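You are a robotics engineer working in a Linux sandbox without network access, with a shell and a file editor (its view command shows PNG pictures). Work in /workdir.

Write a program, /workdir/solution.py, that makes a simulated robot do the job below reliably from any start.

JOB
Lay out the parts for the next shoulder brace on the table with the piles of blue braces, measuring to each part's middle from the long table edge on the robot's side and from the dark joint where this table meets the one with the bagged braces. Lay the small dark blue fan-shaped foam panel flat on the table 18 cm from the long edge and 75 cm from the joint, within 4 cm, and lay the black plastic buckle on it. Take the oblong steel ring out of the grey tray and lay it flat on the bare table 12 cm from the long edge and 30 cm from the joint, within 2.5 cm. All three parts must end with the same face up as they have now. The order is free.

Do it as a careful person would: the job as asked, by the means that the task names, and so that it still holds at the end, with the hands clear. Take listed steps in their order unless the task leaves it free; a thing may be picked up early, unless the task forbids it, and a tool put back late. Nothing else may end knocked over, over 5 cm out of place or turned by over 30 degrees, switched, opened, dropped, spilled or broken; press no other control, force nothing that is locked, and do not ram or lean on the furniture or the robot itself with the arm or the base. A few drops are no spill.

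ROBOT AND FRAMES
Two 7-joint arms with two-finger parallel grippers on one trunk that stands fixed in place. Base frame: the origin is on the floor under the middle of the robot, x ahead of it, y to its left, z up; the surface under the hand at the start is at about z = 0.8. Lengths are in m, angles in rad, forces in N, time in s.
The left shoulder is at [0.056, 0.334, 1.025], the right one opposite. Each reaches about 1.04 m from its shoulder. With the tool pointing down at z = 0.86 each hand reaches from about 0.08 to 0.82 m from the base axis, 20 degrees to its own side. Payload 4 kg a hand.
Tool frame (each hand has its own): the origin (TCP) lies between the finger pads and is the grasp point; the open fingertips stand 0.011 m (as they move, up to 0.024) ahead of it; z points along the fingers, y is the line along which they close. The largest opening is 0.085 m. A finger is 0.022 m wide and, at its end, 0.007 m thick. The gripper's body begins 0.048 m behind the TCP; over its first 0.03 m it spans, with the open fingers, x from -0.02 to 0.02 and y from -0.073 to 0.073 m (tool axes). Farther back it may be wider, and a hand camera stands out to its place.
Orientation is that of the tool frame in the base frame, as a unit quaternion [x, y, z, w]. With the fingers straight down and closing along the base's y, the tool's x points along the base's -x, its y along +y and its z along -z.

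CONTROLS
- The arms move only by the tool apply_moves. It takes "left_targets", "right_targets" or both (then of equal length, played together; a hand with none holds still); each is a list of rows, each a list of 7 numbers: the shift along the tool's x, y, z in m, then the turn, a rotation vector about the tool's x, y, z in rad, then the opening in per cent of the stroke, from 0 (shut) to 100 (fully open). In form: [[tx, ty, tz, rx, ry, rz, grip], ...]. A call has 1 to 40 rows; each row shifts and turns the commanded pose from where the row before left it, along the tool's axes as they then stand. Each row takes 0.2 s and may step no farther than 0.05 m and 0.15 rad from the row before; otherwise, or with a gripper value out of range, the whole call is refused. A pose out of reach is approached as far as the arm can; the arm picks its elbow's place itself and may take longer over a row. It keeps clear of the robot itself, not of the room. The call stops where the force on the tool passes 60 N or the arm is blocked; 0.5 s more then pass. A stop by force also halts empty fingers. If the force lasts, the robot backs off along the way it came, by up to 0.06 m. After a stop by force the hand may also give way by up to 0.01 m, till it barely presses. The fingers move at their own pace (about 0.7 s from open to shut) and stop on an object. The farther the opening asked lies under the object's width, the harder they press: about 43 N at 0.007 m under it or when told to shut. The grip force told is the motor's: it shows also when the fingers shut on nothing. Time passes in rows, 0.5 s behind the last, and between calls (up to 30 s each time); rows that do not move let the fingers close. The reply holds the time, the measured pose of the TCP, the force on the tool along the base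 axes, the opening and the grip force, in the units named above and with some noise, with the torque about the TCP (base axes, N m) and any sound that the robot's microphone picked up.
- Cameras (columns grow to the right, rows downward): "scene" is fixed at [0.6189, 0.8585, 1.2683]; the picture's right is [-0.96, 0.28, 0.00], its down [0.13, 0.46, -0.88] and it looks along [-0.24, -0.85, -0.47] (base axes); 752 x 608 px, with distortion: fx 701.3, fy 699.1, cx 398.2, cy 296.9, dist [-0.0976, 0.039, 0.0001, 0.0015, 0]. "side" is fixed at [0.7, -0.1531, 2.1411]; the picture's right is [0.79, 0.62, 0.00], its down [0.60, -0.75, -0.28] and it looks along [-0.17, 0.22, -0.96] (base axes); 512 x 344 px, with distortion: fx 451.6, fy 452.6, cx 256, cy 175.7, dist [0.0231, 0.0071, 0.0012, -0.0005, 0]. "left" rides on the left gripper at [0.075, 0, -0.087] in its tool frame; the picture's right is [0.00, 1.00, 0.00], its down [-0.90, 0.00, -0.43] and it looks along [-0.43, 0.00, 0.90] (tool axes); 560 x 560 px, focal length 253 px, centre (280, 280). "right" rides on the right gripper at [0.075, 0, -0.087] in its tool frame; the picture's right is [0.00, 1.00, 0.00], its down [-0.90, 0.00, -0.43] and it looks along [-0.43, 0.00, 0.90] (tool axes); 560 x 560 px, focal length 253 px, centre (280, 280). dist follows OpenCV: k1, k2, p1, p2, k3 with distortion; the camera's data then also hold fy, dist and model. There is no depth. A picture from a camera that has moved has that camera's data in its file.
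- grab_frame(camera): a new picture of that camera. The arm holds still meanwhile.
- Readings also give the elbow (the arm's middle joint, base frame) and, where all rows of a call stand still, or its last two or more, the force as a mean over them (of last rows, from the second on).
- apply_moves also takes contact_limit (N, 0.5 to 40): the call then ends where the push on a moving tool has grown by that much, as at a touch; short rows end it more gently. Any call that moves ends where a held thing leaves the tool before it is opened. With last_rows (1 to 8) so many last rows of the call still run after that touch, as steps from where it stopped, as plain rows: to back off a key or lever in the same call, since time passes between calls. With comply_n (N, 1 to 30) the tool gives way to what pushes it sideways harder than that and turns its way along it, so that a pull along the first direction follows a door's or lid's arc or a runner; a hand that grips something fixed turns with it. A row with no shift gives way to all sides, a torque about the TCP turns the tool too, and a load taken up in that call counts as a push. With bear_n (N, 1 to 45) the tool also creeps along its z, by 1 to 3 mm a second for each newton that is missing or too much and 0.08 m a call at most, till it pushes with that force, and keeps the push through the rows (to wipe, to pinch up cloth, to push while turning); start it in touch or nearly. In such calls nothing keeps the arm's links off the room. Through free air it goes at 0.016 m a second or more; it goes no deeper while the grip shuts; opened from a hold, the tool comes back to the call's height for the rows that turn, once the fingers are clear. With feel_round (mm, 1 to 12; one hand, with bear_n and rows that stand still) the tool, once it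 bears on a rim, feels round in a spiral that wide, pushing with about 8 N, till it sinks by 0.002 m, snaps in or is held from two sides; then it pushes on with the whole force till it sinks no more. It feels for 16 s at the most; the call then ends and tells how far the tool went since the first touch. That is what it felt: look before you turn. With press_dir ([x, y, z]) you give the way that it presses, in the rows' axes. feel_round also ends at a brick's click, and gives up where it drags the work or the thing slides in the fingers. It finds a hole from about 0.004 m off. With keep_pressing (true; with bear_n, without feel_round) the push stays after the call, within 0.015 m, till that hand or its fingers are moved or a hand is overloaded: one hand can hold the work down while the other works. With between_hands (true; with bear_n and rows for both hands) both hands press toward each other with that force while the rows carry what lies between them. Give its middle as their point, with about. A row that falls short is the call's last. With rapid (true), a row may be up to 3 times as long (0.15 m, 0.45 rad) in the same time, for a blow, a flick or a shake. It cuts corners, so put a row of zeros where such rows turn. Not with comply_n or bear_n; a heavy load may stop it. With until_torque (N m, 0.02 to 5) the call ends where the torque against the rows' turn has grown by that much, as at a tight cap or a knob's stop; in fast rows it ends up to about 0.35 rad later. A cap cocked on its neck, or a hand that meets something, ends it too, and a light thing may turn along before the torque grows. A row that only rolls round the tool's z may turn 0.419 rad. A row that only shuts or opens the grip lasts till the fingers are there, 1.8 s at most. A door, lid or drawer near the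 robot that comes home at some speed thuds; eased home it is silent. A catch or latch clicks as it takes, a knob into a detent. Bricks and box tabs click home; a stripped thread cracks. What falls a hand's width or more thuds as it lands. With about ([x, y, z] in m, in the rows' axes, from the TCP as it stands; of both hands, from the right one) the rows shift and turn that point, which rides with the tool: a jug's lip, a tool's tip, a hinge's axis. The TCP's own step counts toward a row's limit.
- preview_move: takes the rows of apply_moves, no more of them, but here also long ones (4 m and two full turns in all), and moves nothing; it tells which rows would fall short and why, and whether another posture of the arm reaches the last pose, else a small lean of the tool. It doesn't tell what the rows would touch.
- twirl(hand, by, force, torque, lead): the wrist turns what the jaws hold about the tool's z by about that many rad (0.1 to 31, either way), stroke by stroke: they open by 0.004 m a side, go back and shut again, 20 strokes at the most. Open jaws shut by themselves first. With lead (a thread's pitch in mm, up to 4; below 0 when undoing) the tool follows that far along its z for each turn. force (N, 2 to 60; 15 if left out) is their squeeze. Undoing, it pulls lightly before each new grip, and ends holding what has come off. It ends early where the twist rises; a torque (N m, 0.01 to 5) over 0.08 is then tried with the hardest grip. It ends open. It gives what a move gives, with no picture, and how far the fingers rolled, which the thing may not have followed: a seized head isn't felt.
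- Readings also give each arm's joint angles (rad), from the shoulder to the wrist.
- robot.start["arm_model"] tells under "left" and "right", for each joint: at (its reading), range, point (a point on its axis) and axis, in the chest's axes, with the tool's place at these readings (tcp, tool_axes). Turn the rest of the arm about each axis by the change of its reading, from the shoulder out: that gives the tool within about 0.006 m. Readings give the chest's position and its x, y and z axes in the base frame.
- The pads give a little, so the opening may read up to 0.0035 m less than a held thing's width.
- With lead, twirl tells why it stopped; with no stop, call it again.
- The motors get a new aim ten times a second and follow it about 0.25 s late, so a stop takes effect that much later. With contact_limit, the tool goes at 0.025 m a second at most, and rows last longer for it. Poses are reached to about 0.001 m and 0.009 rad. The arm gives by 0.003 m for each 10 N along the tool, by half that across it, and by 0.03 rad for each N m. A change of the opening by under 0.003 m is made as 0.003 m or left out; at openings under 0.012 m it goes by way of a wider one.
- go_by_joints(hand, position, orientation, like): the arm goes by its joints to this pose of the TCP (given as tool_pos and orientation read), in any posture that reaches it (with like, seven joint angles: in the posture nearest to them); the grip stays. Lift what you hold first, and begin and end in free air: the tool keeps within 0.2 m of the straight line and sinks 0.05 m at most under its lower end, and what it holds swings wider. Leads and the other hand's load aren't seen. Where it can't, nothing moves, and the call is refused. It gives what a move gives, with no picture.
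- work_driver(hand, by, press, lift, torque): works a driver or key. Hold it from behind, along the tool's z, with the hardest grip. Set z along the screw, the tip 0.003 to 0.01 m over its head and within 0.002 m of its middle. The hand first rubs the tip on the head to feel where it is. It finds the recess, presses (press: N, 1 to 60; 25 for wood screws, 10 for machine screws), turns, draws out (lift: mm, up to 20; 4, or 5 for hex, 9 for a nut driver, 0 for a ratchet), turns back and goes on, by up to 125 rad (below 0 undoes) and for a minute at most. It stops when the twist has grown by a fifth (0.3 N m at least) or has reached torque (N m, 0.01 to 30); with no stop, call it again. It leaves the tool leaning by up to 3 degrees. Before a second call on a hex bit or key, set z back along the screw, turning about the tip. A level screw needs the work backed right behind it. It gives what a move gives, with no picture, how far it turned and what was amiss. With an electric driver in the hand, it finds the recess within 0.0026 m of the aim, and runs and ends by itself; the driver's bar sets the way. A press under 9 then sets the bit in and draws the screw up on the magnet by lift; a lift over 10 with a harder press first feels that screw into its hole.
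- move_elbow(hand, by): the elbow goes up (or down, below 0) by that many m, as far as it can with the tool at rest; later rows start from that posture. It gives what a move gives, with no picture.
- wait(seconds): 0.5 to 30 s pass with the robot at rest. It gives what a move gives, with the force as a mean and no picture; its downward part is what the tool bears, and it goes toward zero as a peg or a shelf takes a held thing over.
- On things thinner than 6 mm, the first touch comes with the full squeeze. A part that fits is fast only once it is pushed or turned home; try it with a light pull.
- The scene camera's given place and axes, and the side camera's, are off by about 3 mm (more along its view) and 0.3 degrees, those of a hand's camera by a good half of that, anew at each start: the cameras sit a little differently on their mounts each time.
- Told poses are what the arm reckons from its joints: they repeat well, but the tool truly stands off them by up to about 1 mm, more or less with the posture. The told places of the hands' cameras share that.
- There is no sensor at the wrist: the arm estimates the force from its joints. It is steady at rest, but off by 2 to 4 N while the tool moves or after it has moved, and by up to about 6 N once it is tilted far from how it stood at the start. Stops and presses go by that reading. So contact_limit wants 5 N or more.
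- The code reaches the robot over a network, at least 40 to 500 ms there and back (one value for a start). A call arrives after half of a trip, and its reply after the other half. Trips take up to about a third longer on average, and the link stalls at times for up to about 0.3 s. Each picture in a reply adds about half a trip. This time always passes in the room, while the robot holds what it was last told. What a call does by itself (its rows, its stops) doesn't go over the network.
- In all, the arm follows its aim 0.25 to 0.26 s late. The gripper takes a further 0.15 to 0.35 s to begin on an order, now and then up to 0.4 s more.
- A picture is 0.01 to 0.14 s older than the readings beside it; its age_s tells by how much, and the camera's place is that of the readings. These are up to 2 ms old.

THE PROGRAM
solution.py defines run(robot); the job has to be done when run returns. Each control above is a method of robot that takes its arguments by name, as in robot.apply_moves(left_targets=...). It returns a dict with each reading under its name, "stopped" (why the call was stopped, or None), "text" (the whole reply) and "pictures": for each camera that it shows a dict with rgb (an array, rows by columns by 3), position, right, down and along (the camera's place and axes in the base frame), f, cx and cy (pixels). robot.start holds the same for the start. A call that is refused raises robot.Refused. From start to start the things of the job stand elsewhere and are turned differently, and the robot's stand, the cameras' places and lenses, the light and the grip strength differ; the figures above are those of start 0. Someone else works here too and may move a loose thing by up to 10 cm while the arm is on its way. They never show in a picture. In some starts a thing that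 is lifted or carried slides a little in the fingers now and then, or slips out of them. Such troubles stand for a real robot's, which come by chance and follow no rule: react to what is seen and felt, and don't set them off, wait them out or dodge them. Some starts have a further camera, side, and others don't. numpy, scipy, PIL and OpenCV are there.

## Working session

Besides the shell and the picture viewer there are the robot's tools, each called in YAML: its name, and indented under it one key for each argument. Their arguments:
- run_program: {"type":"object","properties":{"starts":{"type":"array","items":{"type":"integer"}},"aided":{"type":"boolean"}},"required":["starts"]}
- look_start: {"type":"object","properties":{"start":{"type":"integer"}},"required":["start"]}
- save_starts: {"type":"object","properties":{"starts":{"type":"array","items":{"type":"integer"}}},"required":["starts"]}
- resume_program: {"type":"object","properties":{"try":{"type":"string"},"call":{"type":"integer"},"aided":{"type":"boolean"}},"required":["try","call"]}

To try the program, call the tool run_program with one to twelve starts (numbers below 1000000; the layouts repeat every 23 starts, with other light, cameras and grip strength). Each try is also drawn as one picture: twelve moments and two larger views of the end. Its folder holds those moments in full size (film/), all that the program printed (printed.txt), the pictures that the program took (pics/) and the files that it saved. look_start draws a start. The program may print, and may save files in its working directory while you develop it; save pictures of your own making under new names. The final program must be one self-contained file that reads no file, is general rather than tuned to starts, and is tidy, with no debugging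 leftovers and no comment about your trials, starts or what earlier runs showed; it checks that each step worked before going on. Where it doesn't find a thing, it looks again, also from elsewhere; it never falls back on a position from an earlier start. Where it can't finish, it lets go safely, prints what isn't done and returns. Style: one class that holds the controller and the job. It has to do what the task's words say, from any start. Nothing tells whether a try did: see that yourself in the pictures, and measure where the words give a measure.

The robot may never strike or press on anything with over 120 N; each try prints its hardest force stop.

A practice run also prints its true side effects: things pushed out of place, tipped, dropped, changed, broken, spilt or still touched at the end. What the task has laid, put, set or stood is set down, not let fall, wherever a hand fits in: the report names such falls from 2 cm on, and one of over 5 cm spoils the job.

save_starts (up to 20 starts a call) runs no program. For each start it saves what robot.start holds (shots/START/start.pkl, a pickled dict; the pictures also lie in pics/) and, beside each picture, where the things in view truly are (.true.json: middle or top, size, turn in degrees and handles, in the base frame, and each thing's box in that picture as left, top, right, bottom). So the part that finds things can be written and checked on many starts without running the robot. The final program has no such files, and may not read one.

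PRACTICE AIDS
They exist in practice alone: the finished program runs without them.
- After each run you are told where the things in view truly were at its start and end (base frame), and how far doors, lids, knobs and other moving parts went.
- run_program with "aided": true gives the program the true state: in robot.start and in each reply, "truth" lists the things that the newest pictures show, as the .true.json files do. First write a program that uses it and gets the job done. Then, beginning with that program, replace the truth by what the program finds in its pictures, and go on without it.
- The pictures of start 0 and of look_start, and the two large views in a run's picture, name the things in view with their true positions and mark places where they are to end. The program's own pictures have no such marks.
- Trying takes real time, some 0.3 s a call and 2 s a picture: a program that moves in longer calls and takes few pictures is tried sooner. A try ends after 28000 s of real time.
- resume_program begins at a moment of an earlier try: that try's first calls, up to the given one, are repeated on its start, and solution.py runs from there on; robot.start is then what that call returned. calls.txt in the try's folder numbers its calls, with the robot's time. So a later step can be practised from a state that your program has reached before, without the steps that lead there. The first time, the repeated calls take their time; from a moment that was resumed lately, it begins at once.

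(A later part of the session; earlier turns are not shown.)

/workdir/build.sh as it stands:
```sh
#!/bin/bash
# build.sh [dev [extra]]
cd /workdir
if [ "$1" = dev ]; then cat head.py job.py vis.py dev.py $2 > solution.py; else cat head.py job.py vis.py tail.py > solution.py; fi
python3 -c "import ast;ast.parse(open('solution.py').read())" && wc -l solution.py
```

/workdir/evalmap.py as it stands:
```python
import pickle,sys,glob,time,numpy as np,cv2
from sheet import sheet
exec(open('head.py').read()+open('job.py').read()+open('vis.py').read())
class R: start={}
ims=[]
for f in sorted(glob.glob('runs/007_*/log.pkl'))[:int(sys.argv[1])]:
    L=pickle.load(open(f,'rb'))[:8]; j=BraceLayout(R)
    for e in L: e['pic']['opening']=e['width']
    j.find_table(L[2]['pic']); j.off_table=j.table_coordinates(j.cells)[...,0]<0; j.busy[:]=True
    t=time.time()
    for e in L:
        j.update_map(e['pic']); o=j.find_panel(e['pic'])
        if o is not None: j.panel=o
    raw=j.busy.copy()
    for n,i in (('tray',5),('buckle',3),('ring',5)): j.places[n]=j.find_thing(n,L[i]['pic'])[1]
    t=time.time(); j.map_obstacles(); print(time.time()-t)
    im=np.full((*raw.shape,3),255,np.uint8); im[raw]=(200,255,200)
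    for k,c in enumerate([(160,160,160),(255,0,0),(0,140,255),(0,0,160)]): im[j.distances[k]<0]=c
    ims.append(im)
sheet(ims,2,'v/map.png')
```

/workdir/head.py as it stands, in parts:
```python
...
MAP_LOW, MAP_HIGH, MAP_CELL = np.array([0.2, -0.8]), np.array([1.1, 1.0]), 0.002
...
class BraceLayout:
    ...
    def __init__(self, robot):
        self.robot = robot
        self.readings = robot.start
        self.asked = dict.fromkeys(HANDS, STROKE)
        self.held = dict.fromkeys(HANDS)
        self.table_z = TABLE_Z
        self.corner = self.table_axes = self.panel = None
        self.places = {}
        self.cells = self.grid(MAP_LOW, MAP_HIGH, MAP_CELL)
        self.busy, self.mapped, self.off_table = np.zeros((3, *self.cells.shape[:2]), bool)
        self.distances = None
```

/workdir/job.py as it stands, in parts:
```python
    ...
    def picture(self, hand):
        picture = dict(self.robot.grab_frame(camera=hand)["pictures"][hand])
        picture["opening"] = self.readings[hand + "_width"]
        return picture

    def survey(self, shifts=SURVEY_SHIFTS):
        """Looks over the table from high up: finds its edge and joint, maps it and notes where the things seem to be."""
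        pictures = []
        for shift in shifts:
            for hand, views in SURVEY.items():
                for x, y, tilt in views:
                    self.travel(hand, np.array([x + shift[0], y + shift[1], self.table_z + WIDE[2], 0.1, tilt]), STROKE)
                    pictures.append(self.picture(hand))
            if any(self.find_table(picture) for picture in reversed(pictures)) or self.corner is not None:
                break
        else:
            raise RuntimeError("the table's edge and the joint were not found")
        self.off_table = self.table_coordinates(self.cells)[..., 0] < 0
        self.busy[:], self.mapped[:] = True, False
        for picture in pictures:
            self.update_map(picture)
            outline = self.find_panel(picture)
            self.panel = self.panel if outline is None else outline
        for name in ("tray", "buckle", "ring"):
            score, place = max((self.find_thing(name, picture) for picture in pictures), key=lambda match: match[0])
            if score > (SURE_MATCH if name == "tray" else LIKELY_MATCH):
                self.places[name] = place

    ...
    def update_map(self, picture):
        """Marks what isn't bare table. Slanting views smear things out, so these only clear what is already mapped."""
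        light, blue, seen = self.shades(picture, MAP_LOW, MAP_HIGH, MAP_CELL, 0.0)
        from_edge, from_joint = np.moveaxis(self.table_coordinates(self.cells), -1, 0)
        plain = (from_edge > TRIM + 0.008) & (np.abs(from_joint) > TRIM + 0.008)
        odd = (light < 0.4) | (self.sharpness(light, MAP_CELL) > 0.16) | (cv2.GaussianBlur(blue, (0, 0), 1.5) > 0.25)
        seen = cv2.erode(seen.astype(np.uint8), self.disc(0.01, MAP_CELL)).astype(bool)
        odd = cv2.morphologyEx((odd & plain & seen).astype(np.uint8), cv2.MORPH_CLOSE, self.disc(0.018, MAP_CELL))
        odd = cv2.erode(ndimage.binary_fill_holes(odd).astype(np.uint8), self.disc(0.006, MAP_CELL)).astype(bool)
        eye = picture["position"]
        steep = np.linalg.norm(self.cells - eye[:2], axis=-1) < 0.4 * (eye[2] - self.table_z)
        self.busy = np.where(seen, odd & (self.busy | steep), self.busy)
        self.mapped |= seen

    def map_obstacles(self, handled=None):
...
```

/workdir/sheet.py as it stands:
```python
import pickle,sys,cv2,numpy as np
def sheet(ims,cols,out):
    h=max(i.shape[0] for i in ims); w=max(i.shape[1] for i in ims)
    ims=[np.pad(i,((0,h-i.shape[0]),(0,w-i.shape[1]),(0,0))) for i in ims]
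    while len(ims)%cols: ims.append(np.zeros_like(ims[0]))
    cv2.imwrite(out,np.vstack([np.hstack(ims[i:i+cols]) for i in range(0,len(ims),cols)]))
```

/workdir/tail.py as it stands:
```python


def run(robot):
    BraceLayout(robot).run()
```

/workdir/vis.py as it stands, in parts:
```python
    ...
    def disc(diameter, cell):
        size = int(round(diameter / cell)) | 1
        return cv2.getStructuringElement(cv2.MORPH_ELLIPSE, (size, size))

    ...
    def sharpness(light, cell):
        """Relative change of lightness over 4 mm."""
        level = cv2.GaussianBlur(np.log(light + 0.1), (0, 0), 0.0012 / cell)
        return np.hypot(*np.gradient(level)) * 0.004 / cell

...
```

View /workdir/v/map.png

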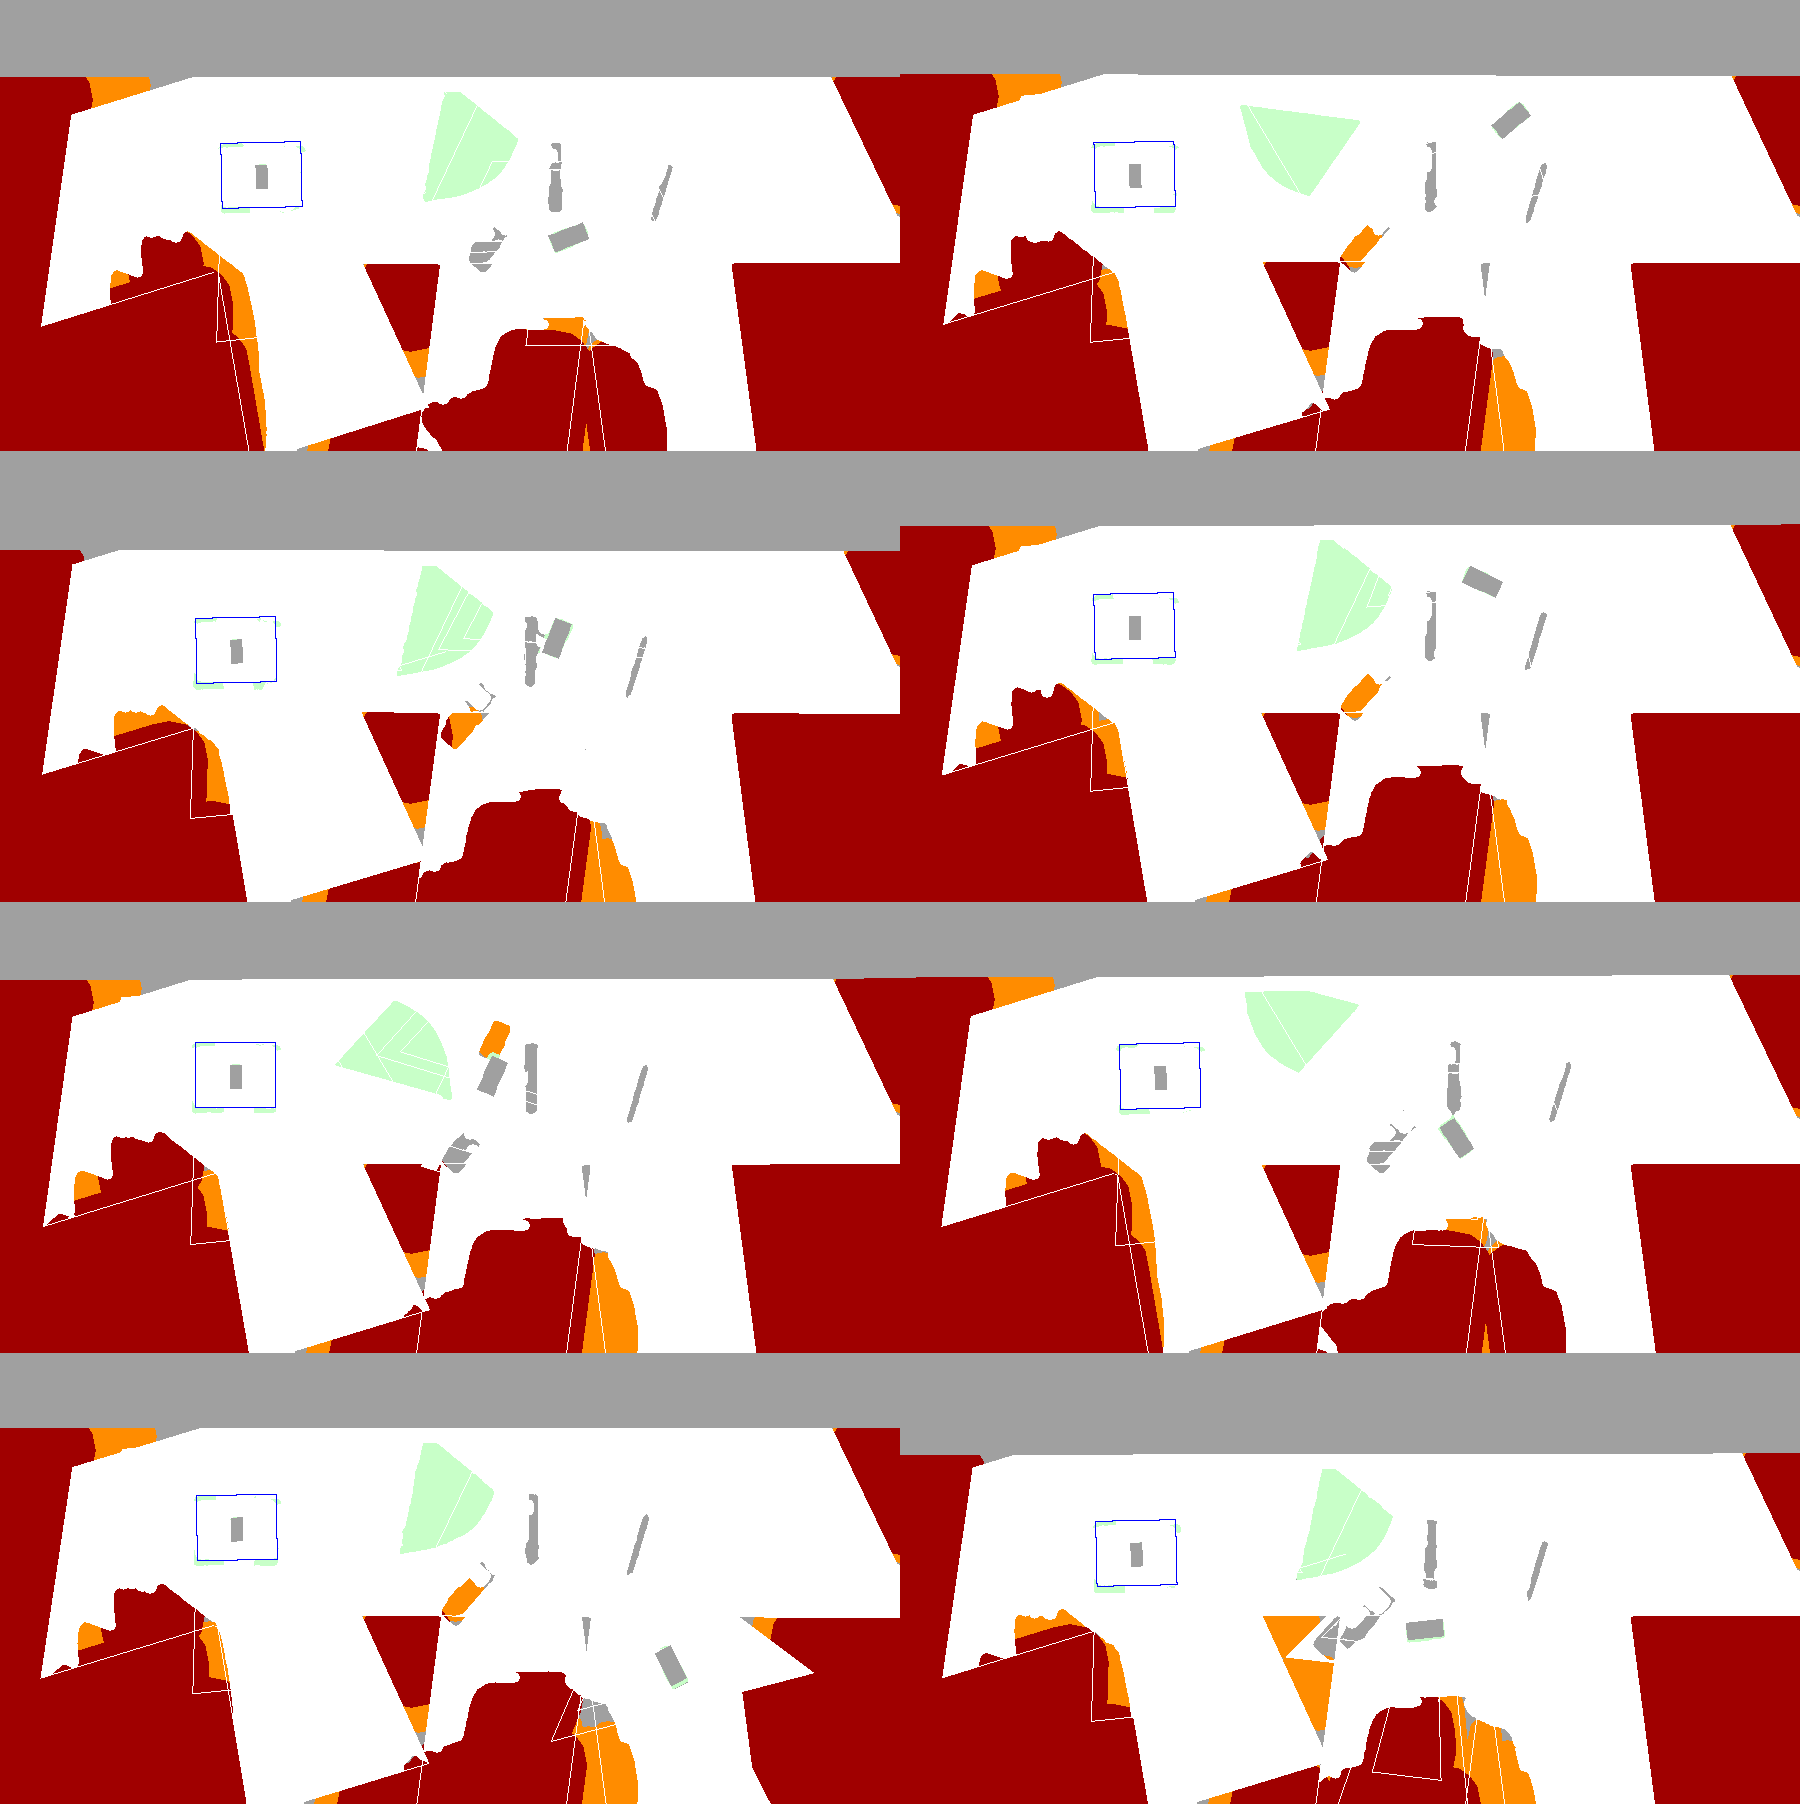

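```bash
cd /workdir && python3 - <<'E'
s=open('job.py').read()
old=s[s.index("        odd = (light < 0.4)"):s.index("        eye = picture[\"position\"]\n        steep")]
new='''        odd = (light < 0.45) | (self.sharpness(light, MAP_CELL) > 0.11) | (cv2.GaussianBlur(blue, (0, 0), 1.5) > 0.25)
        seen = cv2.erode(seen.astype(np.uint8), self.disc(0.01, MAP_CELL)).astype(bool)
        odd = cv2.morphologyEx((odd & plain & seen).astype(np.uint8), cv2.MORPH_CLOSE, self.disc(0.03, MAP_CELL))
        odd = cv2.erode((ndimage.binary_fill_holes(odd) | ~seen).astype(np.uint8), self.disc(0.006, MAP_CELL)).astype(bool)
        seen = cv2.erode(seen.astype(np.uint8), self.disc(0.02, MAP_CELL)).astype(bool)
'''
s=s.replace(old,new).replace("        self.mapped |= seen\n","").replace("self.busy[:], self.mapped[:] = True, False","self.busy[:] = True")
open('job.py','w').write(s)
s=open('head.py').read()
s=s.replace("self.busy, self.mapped, self.off_table = np.zeros((3,","self.busy, self.off_table = np.zeros((2,")
open('head.py','w').write(s)
E
python3 evalmap.py 8 >/dev/null; python3 -c "
import cv2; im=cv2.imread('v/map.png'); cv2.imwrite('v/map.png',cv2.resize(im,None,fx=.75,fy=.75,interpolation=cv2.INTER_AREA))"
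```

```text
(no output)
```

View /workdir/v/map.png

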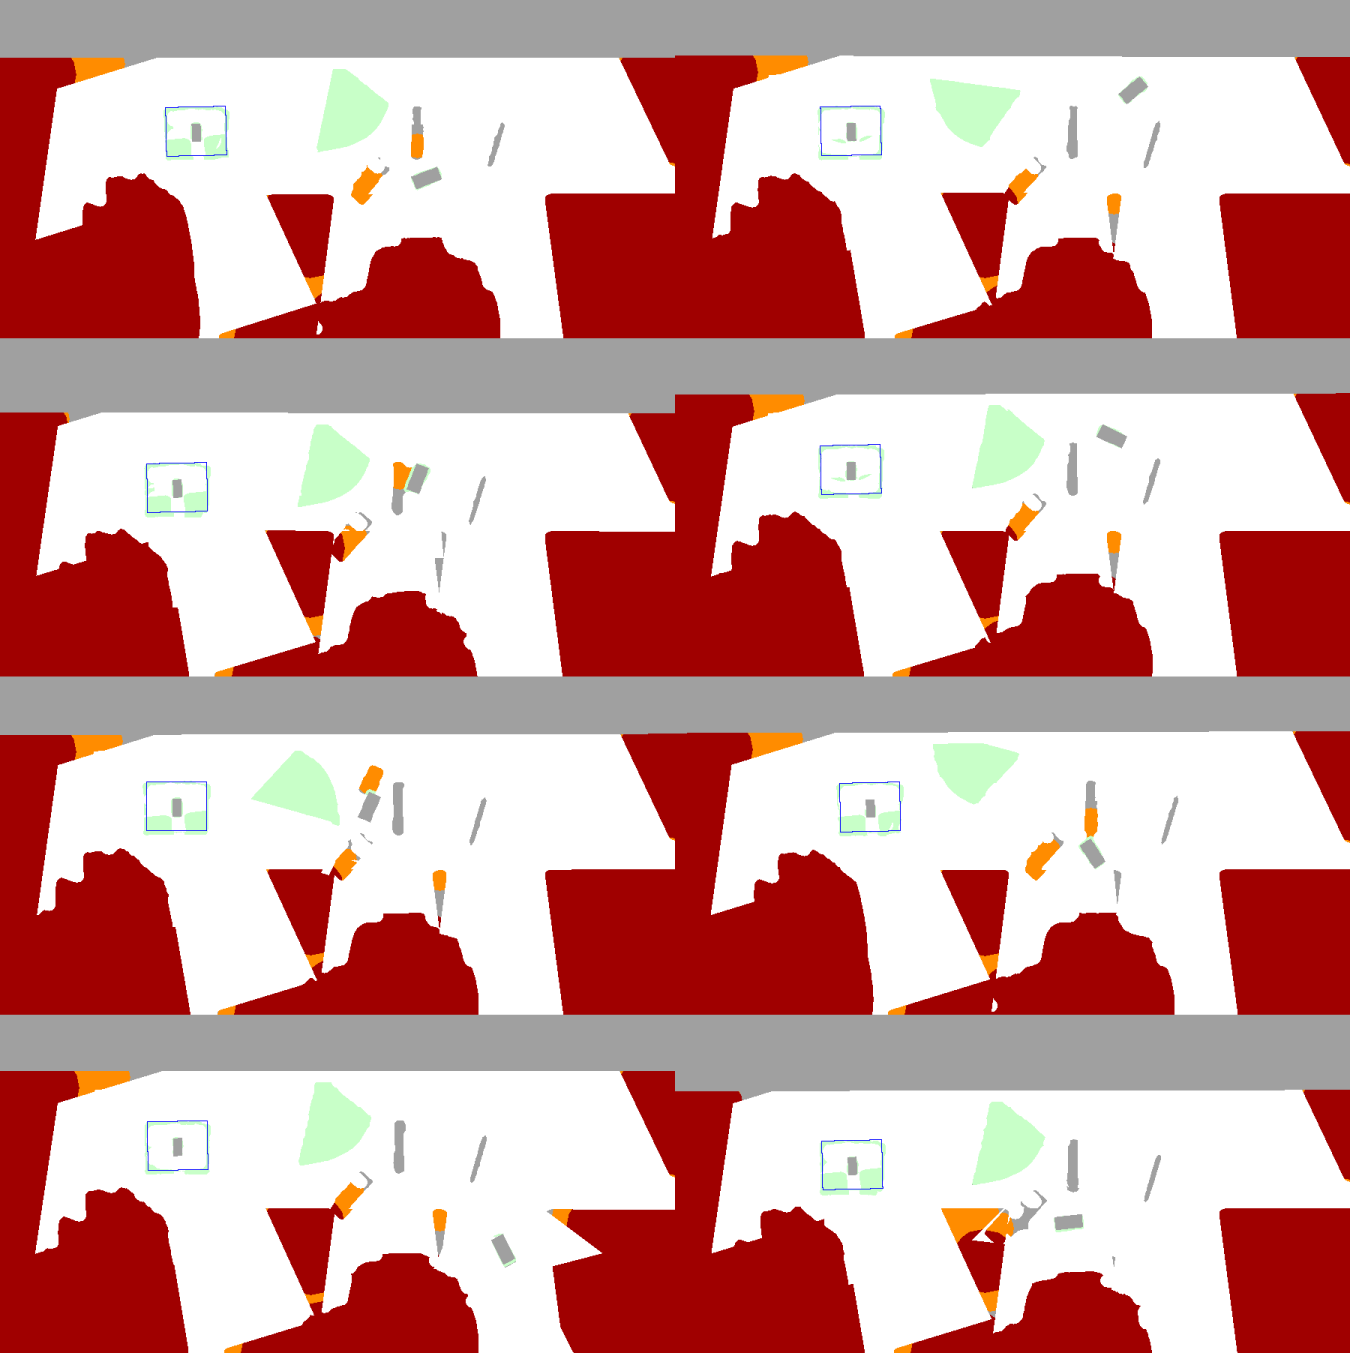

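```bash
cd /workdir && ./build.sh dev
```

```text
870 solution.py
```

run_program:
  starts: [0,3]
  aided: true

```text
start 0: the program ran to its end; ended at 984 s after 415 calls; force stops 0; side effects: spare dater tipped; spare dater was pushed out of place; picture: runs/008_start0/film.png
truly, at the start (base frame, m): foam panel middle [0.481, 0.14, 0.805], turned 0.0 degrees; buckle middle [0.671, 0.338, 0.805], turned -69.0 degrees; strap ring middle [0.55, -0.28, 0.806], turned 0.0 degrees; marker pen middle [0.55, 0.31, 0.809], turned 0.0 degrees; empty grey tray middle [0.55, -0.28, 0.817], turned 0.0 degrees; blue date stamp middle [0.668, 0.191, 0.825], turned -42.0 degrees; pen middle [0.585, 0.52, 0.805], turned -17.0 degrees
truly, at the end (base frame, m): foam panel middle [0.517, -0.057, 0.804]; buckle middle [0.533, -0.043, 0.814], turned -71.0 degrees; strap ring middle [0.472, 0.398, 0.802], turned 60.0 degrees; shoulder brace middle [0.99, -0.495, 0.923], turned -52.0 degrees; shoulder brace middle [1.007, -0.497, 0.938], turned -52.0 degrees; shoulder brace middle [1.035, -0.511, 0.963]; shoulder brace middle [1.012, -0.518, 0.904], turned -52.0 degrees; shoulder brace middle [1.081, -0.518, 0.986]; shoulder brace middle [0.995, -0.503, 0.891], turned -52.0 degrees; shoulder brace middle [1.002, -0.524, 0.875], turned -52.0 degrees; pen middle [0.585, 0.52, 0.805], turned -17.0 degrees; shoulder brace middle [0.993, -0.507, 0.858], turned -52.0 degrees; shoulder brace middle [1.0, -0.511, 0.842], turned -52.0 degrees; shoulder brace middle [0.981, -0.515, 0.827], turned -52.0 degrees; shoulder brace middle [0.961, -0.499, 0.81], turned -52.0 degrees; marker pen middle [0.55, 0.31, 0.809], turned 0.0 degrees
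] None
pic115 ring 0.29 [0.932 -0.302 0.153] err [460.1 -699.8]
SHORT right [0.843 -0.221 0.999 2.636 -0.525] [0.771 -0.216 1.075 0.374 0.330] None
SHORT right [0.843 -0.221 0.999 2.636 -0.525] [0.769 -0.216 1.075 0.384 0.330] None
pic116 ring 0.27 [0.863 -0.308 0.109] err [391.1 -706.3]
SHORT right [0.809 -0.278 0.962 2.632 -0.375] [0.767 -0.217 1.077 0.393 0.327] None
SHORT right [0.809 -0.278 0.962 2.632 -0.375] [0.764 -0.219 1.079 0.392 0.332] None
pic117 ring 0.29 [1.023 -0.297 0.088] err [551.4 -695.2]
pic124 buckle 0.10 [0.600 0.303 2.269] err [66.6 346.4]
pic124 ring 0.53 [0.475 0.397 1.025] err [2.600 -1.012]
856 survey ((-0.0700,0.1000)) -> None
pic125 ring 0.34 [0.474 0.399 1.069] err [2.000 0.788]
pic126 ring 0.45 [0.475 0.400 1.069] err [3.200 1.988]
pic127 ring 0.24 [0.474 0.400 1.069] err [2.000 2.488]
pic128 ring 0.05 [0.642 0.455 2.378] err [170.0 57.5]
pic129 ring 0.15 [0.474 0.399 1.069] err [2.000 0.588]
pic136 buckle 0.21 [0.845 0.342 1.550] err [311.6 384.6]
pic136 ring 0.14 [0.898 0.362 1.593] err [425.6 -36.2]
934 survey ((-0.0300,-0.1000)) -> None
SHORT right [0.774 -0.558 0.966 0.017 0.300] [0.535 -0.611 1.035 0.169 0.137] None
SHORT right [0.774 -0.558 0.966 0.017 0.300] [0.553 -0.612 1.031 0.150 0.154] None
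pic137 ring 0.05 [0.681 -0.596 1.331] err [209.0 -994.2]
SHORT right [0.788 -0.655 1.038 1.217 0.600] [0.552 -0.612 1.030 0.151 0.159] None
SHORT right [0.788 -0.655 1.038 1.217 0.600] [0.553 -0.613 1.030 0.151 0.159] None
pic138 ring 0.04 [0.487 -0.563 2.640] err [15.2 -960.6]
SHORT right [0.775 -0.548 1.053 -0.183 0.375] [0.722 -0.580 1.077 -0.105 0.322] None
pic139 ring 0.19 [0.919 -0.386 0.153] err [446.8 -784.2]
SHORT right [0.744 -0.471 1.029 2.317 -0.300] [0.770 -0.548 1.087 -0.166 0.370] None
SHORT right [0.744 -0.471 1.029 2.317 -0.300] [0.770 -0.548 1.092 -0.166 0.376] None
pic140 ring 0.31 [0.762 -0.341 0.763] err [290.2 -739.2]
SHORT right [0.741 -0.328 0.970 2.590 -0.150] [0.769 -0.547 1.097 -0.166 0.384] None
SHORT right [0.741 -0.328 0.970 2.590 -0.150] [0.767 -0.547 1.102 -0.166 0.384] None
pic141 ring 0.23 [1.058 -0.752 0.894] err [586.5 -1150.2]
SHORT right [0.350 -0.500 1.100 0.300 0.000] [0.766 -0.546 1.110 -0.174 0.392] None
SHORT right [0.350 -0.500 1.100 0.300 0.000] [0.765 -0.545 1.116 -0.175 0.394] None
Done: the panel at its place.
Done: the buckle on the panel.
Not done: the ring at its place (the ring was not found).
t 984.3 cpu 351 corner [0.353 0.699] [1.000 0.001 0.001 -1.000] z 0.7999 pics 142

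start 3: the program ran to its end; ended at 1153 s after 414 calls; force stops 0; side effects: none; picture: runs/008_start3/film.png
truly, at the start (base frame, m): foam panel middle [0.491, -0.012, 0.805], turned 86.0 degrees; buckle middle [0.546, 0.184, 0.805], turned -23.0 degrees; strap ring middle [0.55, -0.33, 0.806], turned 0.0 degrees; marker pen middle [0.55, 0.26, 0.809], turned 0.0 degrees; empty grey tray middle [0.55, -0.33, 0.817], turned 0.0 degrees; blue date stamp middle [0.668, 0.141, 0.825], turned -42.0 degrees
truly, at the end (base frame, m): foam panel middle [0.54, -0.112, 0.804]; buckle middle [0.532, -0.099, 0.814], turned -53.0 degrees; strap ring middle [0.398, -0.016, 0.802], turned 38.0 degrees; pen middle [0.585, 0.47, 0.805], turned -17.0 degrees; empty grey tray middle [0.55, -0.33, 0.817], turned 0.0 degrees
.153] err [259.6 -114.6]
pic114 ring 0.04 [0.393 -0.159 0.546] err [-5.0 -142.7]
pic115 ring 0.02 [0.438 0.026 2.203] err [40.0 42.1]
pic116 ring 0.27 [0.395 -0.014 0.698] err [-3.200 1.985]
pic117 ring 0.59 [0.398 -0.014 0.632] err [-0.200 2.085]
858 plan_grip left ring -> ([0.398 -0.014 0.822 0.632 0.000],0.0440,0.0220)
pic118 ring 0.04 [0.359 -0.039 1.811] err [-38.6 -22.7]
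864 pick left ring [0.398 -0.014 0.822 0.632 0.000] 0.0440 0.0220 -> False w 0.0441
pic119 ring 0.02 [0.490 0.189 0.175] err [91.6 205.5]
pic120 ring 0.12 [0.674 0.201 0.894] err [276.4 217.1]
pic121 ring 0.09 [0.674 0.192 0.895] err [275.8 208.5]
pic122 ring 0.03 [0.628 -0.086 1.985] err [230.2 -69.9]
pic129 buckle 0.15 [0.581 0.265 0.066] err [48.6 364.4]
pic129 ring 0.13 [0.778 0.652 0.000] err [379.6 668.4]
918 survey ((-0.0700,0.1000)) -> None
pic130 ring 0.02 [0.653 -0.159 2.465] err [255.4 -143.1]
pic131 ring 0.14 [0.673 0.201 0.894] err [275.2 216.6]
pic132 ring 0.07 [0.674 0.193 0.938] err [275.8 208.7]
pic133 ring 0.28 [0.395 -0.014 0.676] err [-2.600 2.385]
pic134 ring 0.58 [0.398 -0.014 0.632] err [-0.200 2.185]
966 plan_grip left ring -> ([0.398 -0.014 0.822 0.632 0.000],0.0440,0.0220)
pic135 ring 0.26 [0.397 -0.015 0.763] err [-1.400 0.785]
972 pick left ring [0.398 -0.014 0.822 0.632 0.000] 0.0440 0.0220 -> False w 0.0441
pic136 ring 0.02 [0.634 -0.049 1.941] err [236.2 -32.8]
pic137 ring 0.16 [0.674 0.200 0.851] err [276.4 216.2]
pic138 ring 0.02 [0.394 -0.159 0.458] err [-4.4 -142.7]
pic139 ring 0.10 [0.711 0.168 0.851] err [313.0 183.9]
pic146 buckle 0.14 [0.583 0.265 0.044] err [50.6 364.4]
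pic146 ring 0.07 [0.768 0.651 0.022] err [370.0 666.6]
1028 survey ((-0.0700,0.1000)) -> None
pic147 ring 0.03 [0.475 0.141 1.877] err [77.2 157.1]
pic148 ring 0.10 [0.673 0.201 0.894] err [275.2 217.1]
pic149 ring 0.15 [0.674 0.193 0.938] err [275.8 209.0]
pic150 ring 0.17 [0.668 0.201 0.872] err [269.8 216.9]
pic157 buckle 0.24 [0.889 0.389 1.244] err [356.6 487.9]
pic157 ring 0.07 [0.604 0.650 0.022] err [205.6 665.7]
1102 survey ((-0.0300,-0.1000)) -> None
pic158 ring 0.02 [0.629 -0.166 2.771] err [231.4 -149.6]
pic159 ring 0.15 [0.674 0.201 0.873] err [276.4 217.3]
pic160 ring 0.07 [0.673 0.193 0.938] err [275.2 208.8]
pic161 ring 0.15 [0.395 -0.014 0.676] err [-2.600 2.285]
Done: the panel at its place.
Done: the buckle on the panel.
Not done: the ring at its place (the ring was not found).
t 1152.7 cpu 391 corner [0.352 0.651] [1.000 0.002 0.002 -1.000] z 0.7996 pics 162
```

```bash
cd /workdir && cut -c1-170 runs/008_start0/printed.txt | head -130
```

```text
pic6 buckle 0.56 [0.673 0.339 1.941] err [1.600 1.100]
pic6 ring 0.18 [0.712 0.147 2.421] err [162.2 427.1]
28 survey -> None
60 touch left [0.474 0.400 0.823 0.757 0.000] -> -0.0001
78 touch left [0.496 0.131 0.827 0.168 0.000] -> 0.0060
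78 panel_is_still {} -> True
85 slide left panel [0.037 -0.181] -> None
99 lay_panel -> True
pic10 buckle 0.61 [0.673 0.336 1.941] err [2.488 -1.512]
109 plan_grip left buckle -> ([0.673 0.336 0.811 0.371 0.000],0.0850,0.0720)
pic11 buckle 0.64 [0.672 0.336 1.919] err [1.188 -1.912]
120 touch left [0.672 0.336 0.811 0.349 0.000] -> -0.0007
122 pick left buckle [0.673 0.336 0.811 0.371 0.000] 0.0850 0.0720 -> True w 0.0725
130 carry left [0.530 -0.045] -> True w 0.072
133 touch left [0.532 -0.044 0.824 0.344 -0.002] -> 0.0099
pic12 buckle 0.58 [0.535 -0.041 1.921] err [1.600 1.988]
147 lay_buckle -> True
pic13 ring 0.65 [0.552 -0.277 0.044] err [2.000 2.688]
151 in_reach right ([0.552 -0.277 0.876 3.186 0.000],[0.552 -0.277 0.826 3.186 -0.000]) -> False
151 plan_grip right ring -> ([0.552 -0.277 0.826 0.044 0.000],0.0440,0.0220)
pic14 ring 0.65 [0.551 -0.278 0.022] err [1.488 1.888]
164 touch right [0.551 -0.278 0.826 0.022 0.000] -> 0.0044
166 pick right ring [0.552 -0.277 0.826 0.044 0.000] 0.0440 0.0220 -> True w 0.0221
166 in_reach right ([0.551 -0.278 0.854 0.026 -0.006],[0.528 -0.225 0.869 0.201 -0.006],[0.505 -0.171 0.869 0.375 -0.006],[0.482 -0.118 0.854 0.550 -0.006],[0.459 -0.065 
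166 in_reach right ([0.551 -0.278 0.854 0.026 -0.006],[0.528 -0.225 0.869 0.259 -0.006],[0.505 -0.171 0.869 0.491 -0.006],[0.482 -0.118 0.854 0.724 -0.006],[0.459 -0.065 
177 carry right [0.422 0.220] -> True w 0.0221
180 touch right [0.423 0.220 0.824 1.071 0.003] -> 0.0010
pic15 ring 0.09 [0.425 0.217 1.112] err [3.400 -1.812]
pic16 ring 0.38 [0.426 0.220 1.069] err [4.000 1.188]
pic17 ring 0.62 [0.424 0.221 1.047] err [2.200 1.788]
204 plan_grip left ring -> ([0.424 0.221 0.822 1.047 0.000],0.0440,0.0220)
pic18 ring 0.73 [0.424 0.220 1.047] err [1.600 0.988]
217 touch left [0.424 0.220 0.822 1.047 0.000] -> -0.0003
220 pick left ring [0.424 0.221 0.822 1.047 0.000] 0.0440 0.0220 -> True w 0.0221
224 carry left [0.474 0.399] -> True w 0.0221
228 touch left [0.473 0.399 0.824 1.043 -0.002] -> 0.0010
pic19 ring 0.33 [0.474 0.398 1.069] err [2.000 0.488]
pic20 ring 0.34 [0.475 0.400 1.113] err [2.600 2.388]
pic21 ring 0.20 [0.474 0.402 1.047] err [2.000 3.588]
pic22 ring 0.03 [0.778 0.552 2.902] err [306.2 154.5]
pic23 ring 0.34 [0.474 0.399 1.069] err [2.000 0.888]
pic24 ring 0.02 [0.409 0.426 2.203] err [-63.4 27.7]
pic31 buckle 0.08 [0.600 0.304 2.269] err [66.6 346.6]
pic31 ring 0.49 [0.475 0.397 1.025] err [2.600 -1.412]
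294 survey ((-0.0700,0.1000)) -> None
pic32 ring 0.33 [0.474 0.398 1.091] err [2.000 0.488]
pic33 ring 0.36 [0.475 0.400 1.113] err [2.600 2.188]
pic34 ring 0.20 [0.467 0.389 1.025] err [-4.6 -8.5]
pic35 ring 0.04 [0.568 0.571 0.502] err [95.6 173.1]
pic36 ring 0.21 [0.474 0.399 1.069] err [2.000 0.588]
pic43 buckle 0.29 [0.846 0.355 1.484] err [312.6 398.2]
pic43 ring 0.11 [0.899 0.336 1.549] err [426.8 -62.0]
372 survey ((-0.0300,-0.1000)) -> None
SHORT right [0.779 -0.555 0.966 0.023 0.300] [0.394 -0.592 1.082 0.265 0.036] None
SHORT right [0.779 -0.555 0.966 0.023 0.300] [0.401 -0.597 1.079 0.255 0.044] None
pic44 ring 0.23 [0.781 -0.363 0.829] err [309.2 -760.8]
SHORT right [0.794 -0.652 1.038 1.223 0.600] [0.515 -0.504 1.068 0.497 0.187] None
SHORT right [0.794 -0.652 1.038 1.223 0.600] [0.516 -0.503 1.069 0.496 0.192] None
pic45 ring 0.13 [0.752 -0.378 3.055] err [279.8 -775.8]
SHORT right [0.780 -0.545 1.053 -0.177 0.375] [0.530 -0.513 1.067 0.455 0.204] None
SHORT right [0.780 -0.545 1.053 -0.177 0.375] [0.544 -0.524 1.064 0.403 0.217] None
pic46 ring 0.29 [0.847 -0.436 0.000] err [374.6 -834.0]
SHORT right [0.796 -0.435 0.966 -0.028 0.300] [0.552 -0.528 1.062 0.386 0.224] None
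SHORT right [0.796 -0.435 0.966 -0.028 0.300] [0.560 -0.530 1.059 0.370 0.230] None
pic47 ring 0.24 [0.844 -0.433 -0.088] err [371.6 -831.0]
SHORT right [0.755 -0.363 1.029 2.472 -0.300] [0.560 -0.528 1.058 0.379 0.223] None
SHORT right [0.755 -0.363 1.029 2.472 -0.300] [0.559 -0.524 1.057 0.388 0.225] None
pic48 ring 0.16 [0.886 -0.339 -0.044] err [413.6 -737.4]
422 lay_panel -> False
pic50 buckle 0.59 [0.535 -0.042 1.919] err [1.600 0.888]
426 lay_buckle -> False
SHORT right [0.797 -0.445 0.966 0.172 0.300] [0.770 -0.454 0.966 0.174 0.292] None
SHORT right [0.797 -0.445 0.966 0.172 0.300] [0.772 -0.454 0.967 0.175 0.292] None
pic51 ring 0.24 [0.929 -0.496 0.088] err [456.9 -893.5]
SHORT right [0.826 -0.538 1.038 1.372 0.600] [0.771 -0.455 0.967 0.173 0.298] None
SHORT right [0.826 -0.538 1.038 1.372 0.600] [0.771 -0.455 0.968 0.173 0.298] None
pic52 ring 0.22 [0.948 -0.493 -0.044] err [476.3 -891.0]
SHORT right [0.797 -0.435 1.053 -0.028 0.375] [0.770 -0.456 0.972 0.171 0.300] None
SHORT right [0.797 -0.435 1.053 -0.028 0.375] [0.770 -0.457 0.979 0.162 0.300] None
pic53 ring 0.17 [0.962 -0.435 0.044] err [490.1 -833.4]
SHORT right [0.755 -0.363 1.029 2.472 -0.300] [0.769 -0.458 0.984 0.161 0.300] None
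SHORT right [0.755 -0.363 1.029 2.472 -0.300] [0.768 -0.458 0.989 0.150 0.300] None
pic54 ring 0.12 [0.953 -0.502 3.011] err [481.3 -900.0]
SHORT right [0.470 0.040 1.130 0.100 0.000] [0.768 -0.459 0.995 0.150 0.302] None
SHORT right [0.470 0.040 1.130 0.100 0.000] [0.767 -0.461 1.000 0.140 0.306] None
SHORT right [0.590 -0.120 1.130 0.100 0.400] [0.767 -0.461 1.005 0.140 0.306] None
SHORT right [0.590 -0.120 1.130 0.100 0.400] [0.766 -0.462 1.010 0.132 0.306] None
SHORT right [0.480 -0.250 1.130 0.100 0.000] [0.765 -0.463 1.015 0.122 0.308] None
SHORT right [0.480 -0.250 1.130 0.100 0.000] [0.765 -0.463 1.020 0.122 0.308] None
SHORT right [0.350 -0.500 1.100 0.300 0.000] [0.764 -0.463 1.024 0.122 0.308] None
SHORT right [0.350 -0.500 1.100 0.300 0.000] [0.764 -0.464 1.027 0.119 0.314] None
SHORT right [0.350 -0.500 1.100 0.300 0.000] [0.763 -0.464 1.032 0.112 0.316] None
SHORT right [0.350 -0.500 1.100 0.300 0.000] [0.763 -0.464 1.036 0.112 0.314] None
SHORT right [0.350 -0.500 1.100 0.300 0.000] [0.762 -0.464 1.039 0.112 0.316] None
SHORT right [0.350 -0.500 1.100 0.300 0.000] [0.762 -0.465 1.043 0.103 0.318] None
SHORT right [0.350 -0.500 1.100 0.300 0.000] [0.761 -0.465 1.047 0.103 0.318] None
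SHORT right [0.350 -0.500 1.100 0.300 0.000] [0.760 -0.464 1.052 0.103 0.326] None
pic61 buckle 0.10 [0.588 0.313 0.000] err [54.6 355.7]
pic61 ring 0.59 [0.475 0.397 1.025] err [2.600 -1.112]
474 survey ((-0.0700,0.1000)) -> None
SHORT right [0.350 -0.500 1.100 0.300 0.000] [0.760 -0.465 1.055 0.092 0.324] None
SHORT right [0.350 -0.500 1.100 0.300 0.000] [0.759 -0.465 1.059 0.092 0.326] None
pic62 ring 0.37 [0.474 0.399 1.047] err [2.000 0.888]
SHORT right [0.350 -0.500 1.100 0.300 0.000] [0.759 -0.465 1.063 0.092 0.326] None
SHORT right [0.350 -0.500 1.100 0.300 0.000] [0.757 -0.466 1.067 0.086 0.336] None
pic63 ring 0.48 [0.475 0.400 1.069] err [3.200 1.688]
SHORT right [0.350 -0.500 1.100 0.300 0.000] [0.757 -0.465 1.071 0.086 0.336] None
SHORT right [0.350 -0.500 1.100 0.300 0.000] [0.756 -0.465 1.075 0.076 0.334] None
pic64 ring 0.24 [0.467 0.389 1.025] err [-4.6 -8.6]
SHORT right [0.350 -0.500 1.100 0.300 0.000] [0.756 -0.466 1.079 0.076 0.334] None
SHORT right [0.350 -0.500 1.100 0.300 0.000] [0.755 -0.466 1.083 0.067 0.334] None
pic65 ring 0.03 [0.618 0.440 1.069] err [146.0 42.0]
SHORT right [0.350 -0.500 1.100 0.300 0.000] [0.755 -0.467 1.087 0.067 0.342] None
SHORT right [0.350 -0.500 1.100 0.300 0.000] [0.754 -0.466 1.090 0.059 0.342] None
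pic66 ring 0.28 [0.474 0.399 1.069] err [2.000 1.088]
SHORT right [0.350 -0.500 1.100 0.300 0.000] [0.753 -0.467 1.094 0.062 0.342] None
SHORT right [0.350 -0.500 1.100 0.300 0.000] [0.753 -0.467 1.099 0.053 0.342] None
pic67 ring 0.25 [0.474 0.398 1.069] err [2.000 0.388]
SHORT right [0.510 -0.160 1.130 0.100 0.000] [0.751 -0.467 1.101 0.054 0.352] None
SHORT right [0.510 -0.160 1.130 0.100 0.000] [0.751 -0.468 1.106 0.044 0.352] None
SHORT right [0.630 -0.320 1.130 0.100 0.400] [0.750 -0.468 1.110 0.044 0.352] None
SHORT right [0.630 -0.320 1.130 0.100 0.400] [0.749 -0.467 1.115 0.039 0.356] None
pic74 buckle 0.18 [0.892 0.442 1.178] err [358.6 485.4]
pic74 ring 0.06 [0.607 0.696 0.044] err [134.6 297.6]
562 survey ((-0.0300,-0.1000)) -> None
SHORT right [0.952 -0.771 0.946 -0.125 0.600] [0.568 -0.613 1.042 0.140 0.226] None
SHORT right [0.952 -0.771 0.946 -0.125 0.600] [0.576 -0.615 1.040 0.130 0.231] None
pic75 ring 0.25 [0.796 -0.492 0.175] err [323.6 -890.4]
SHORT right [0.998 -0.874 1.038 1.075 0.600] [0.577 -0.614 1.040 0.129 0.233] None
SHORT right [0.998 -0.874 1.038 1.075 0.600] [0.578 -0.614 1.039 0.129 0.233] None
```

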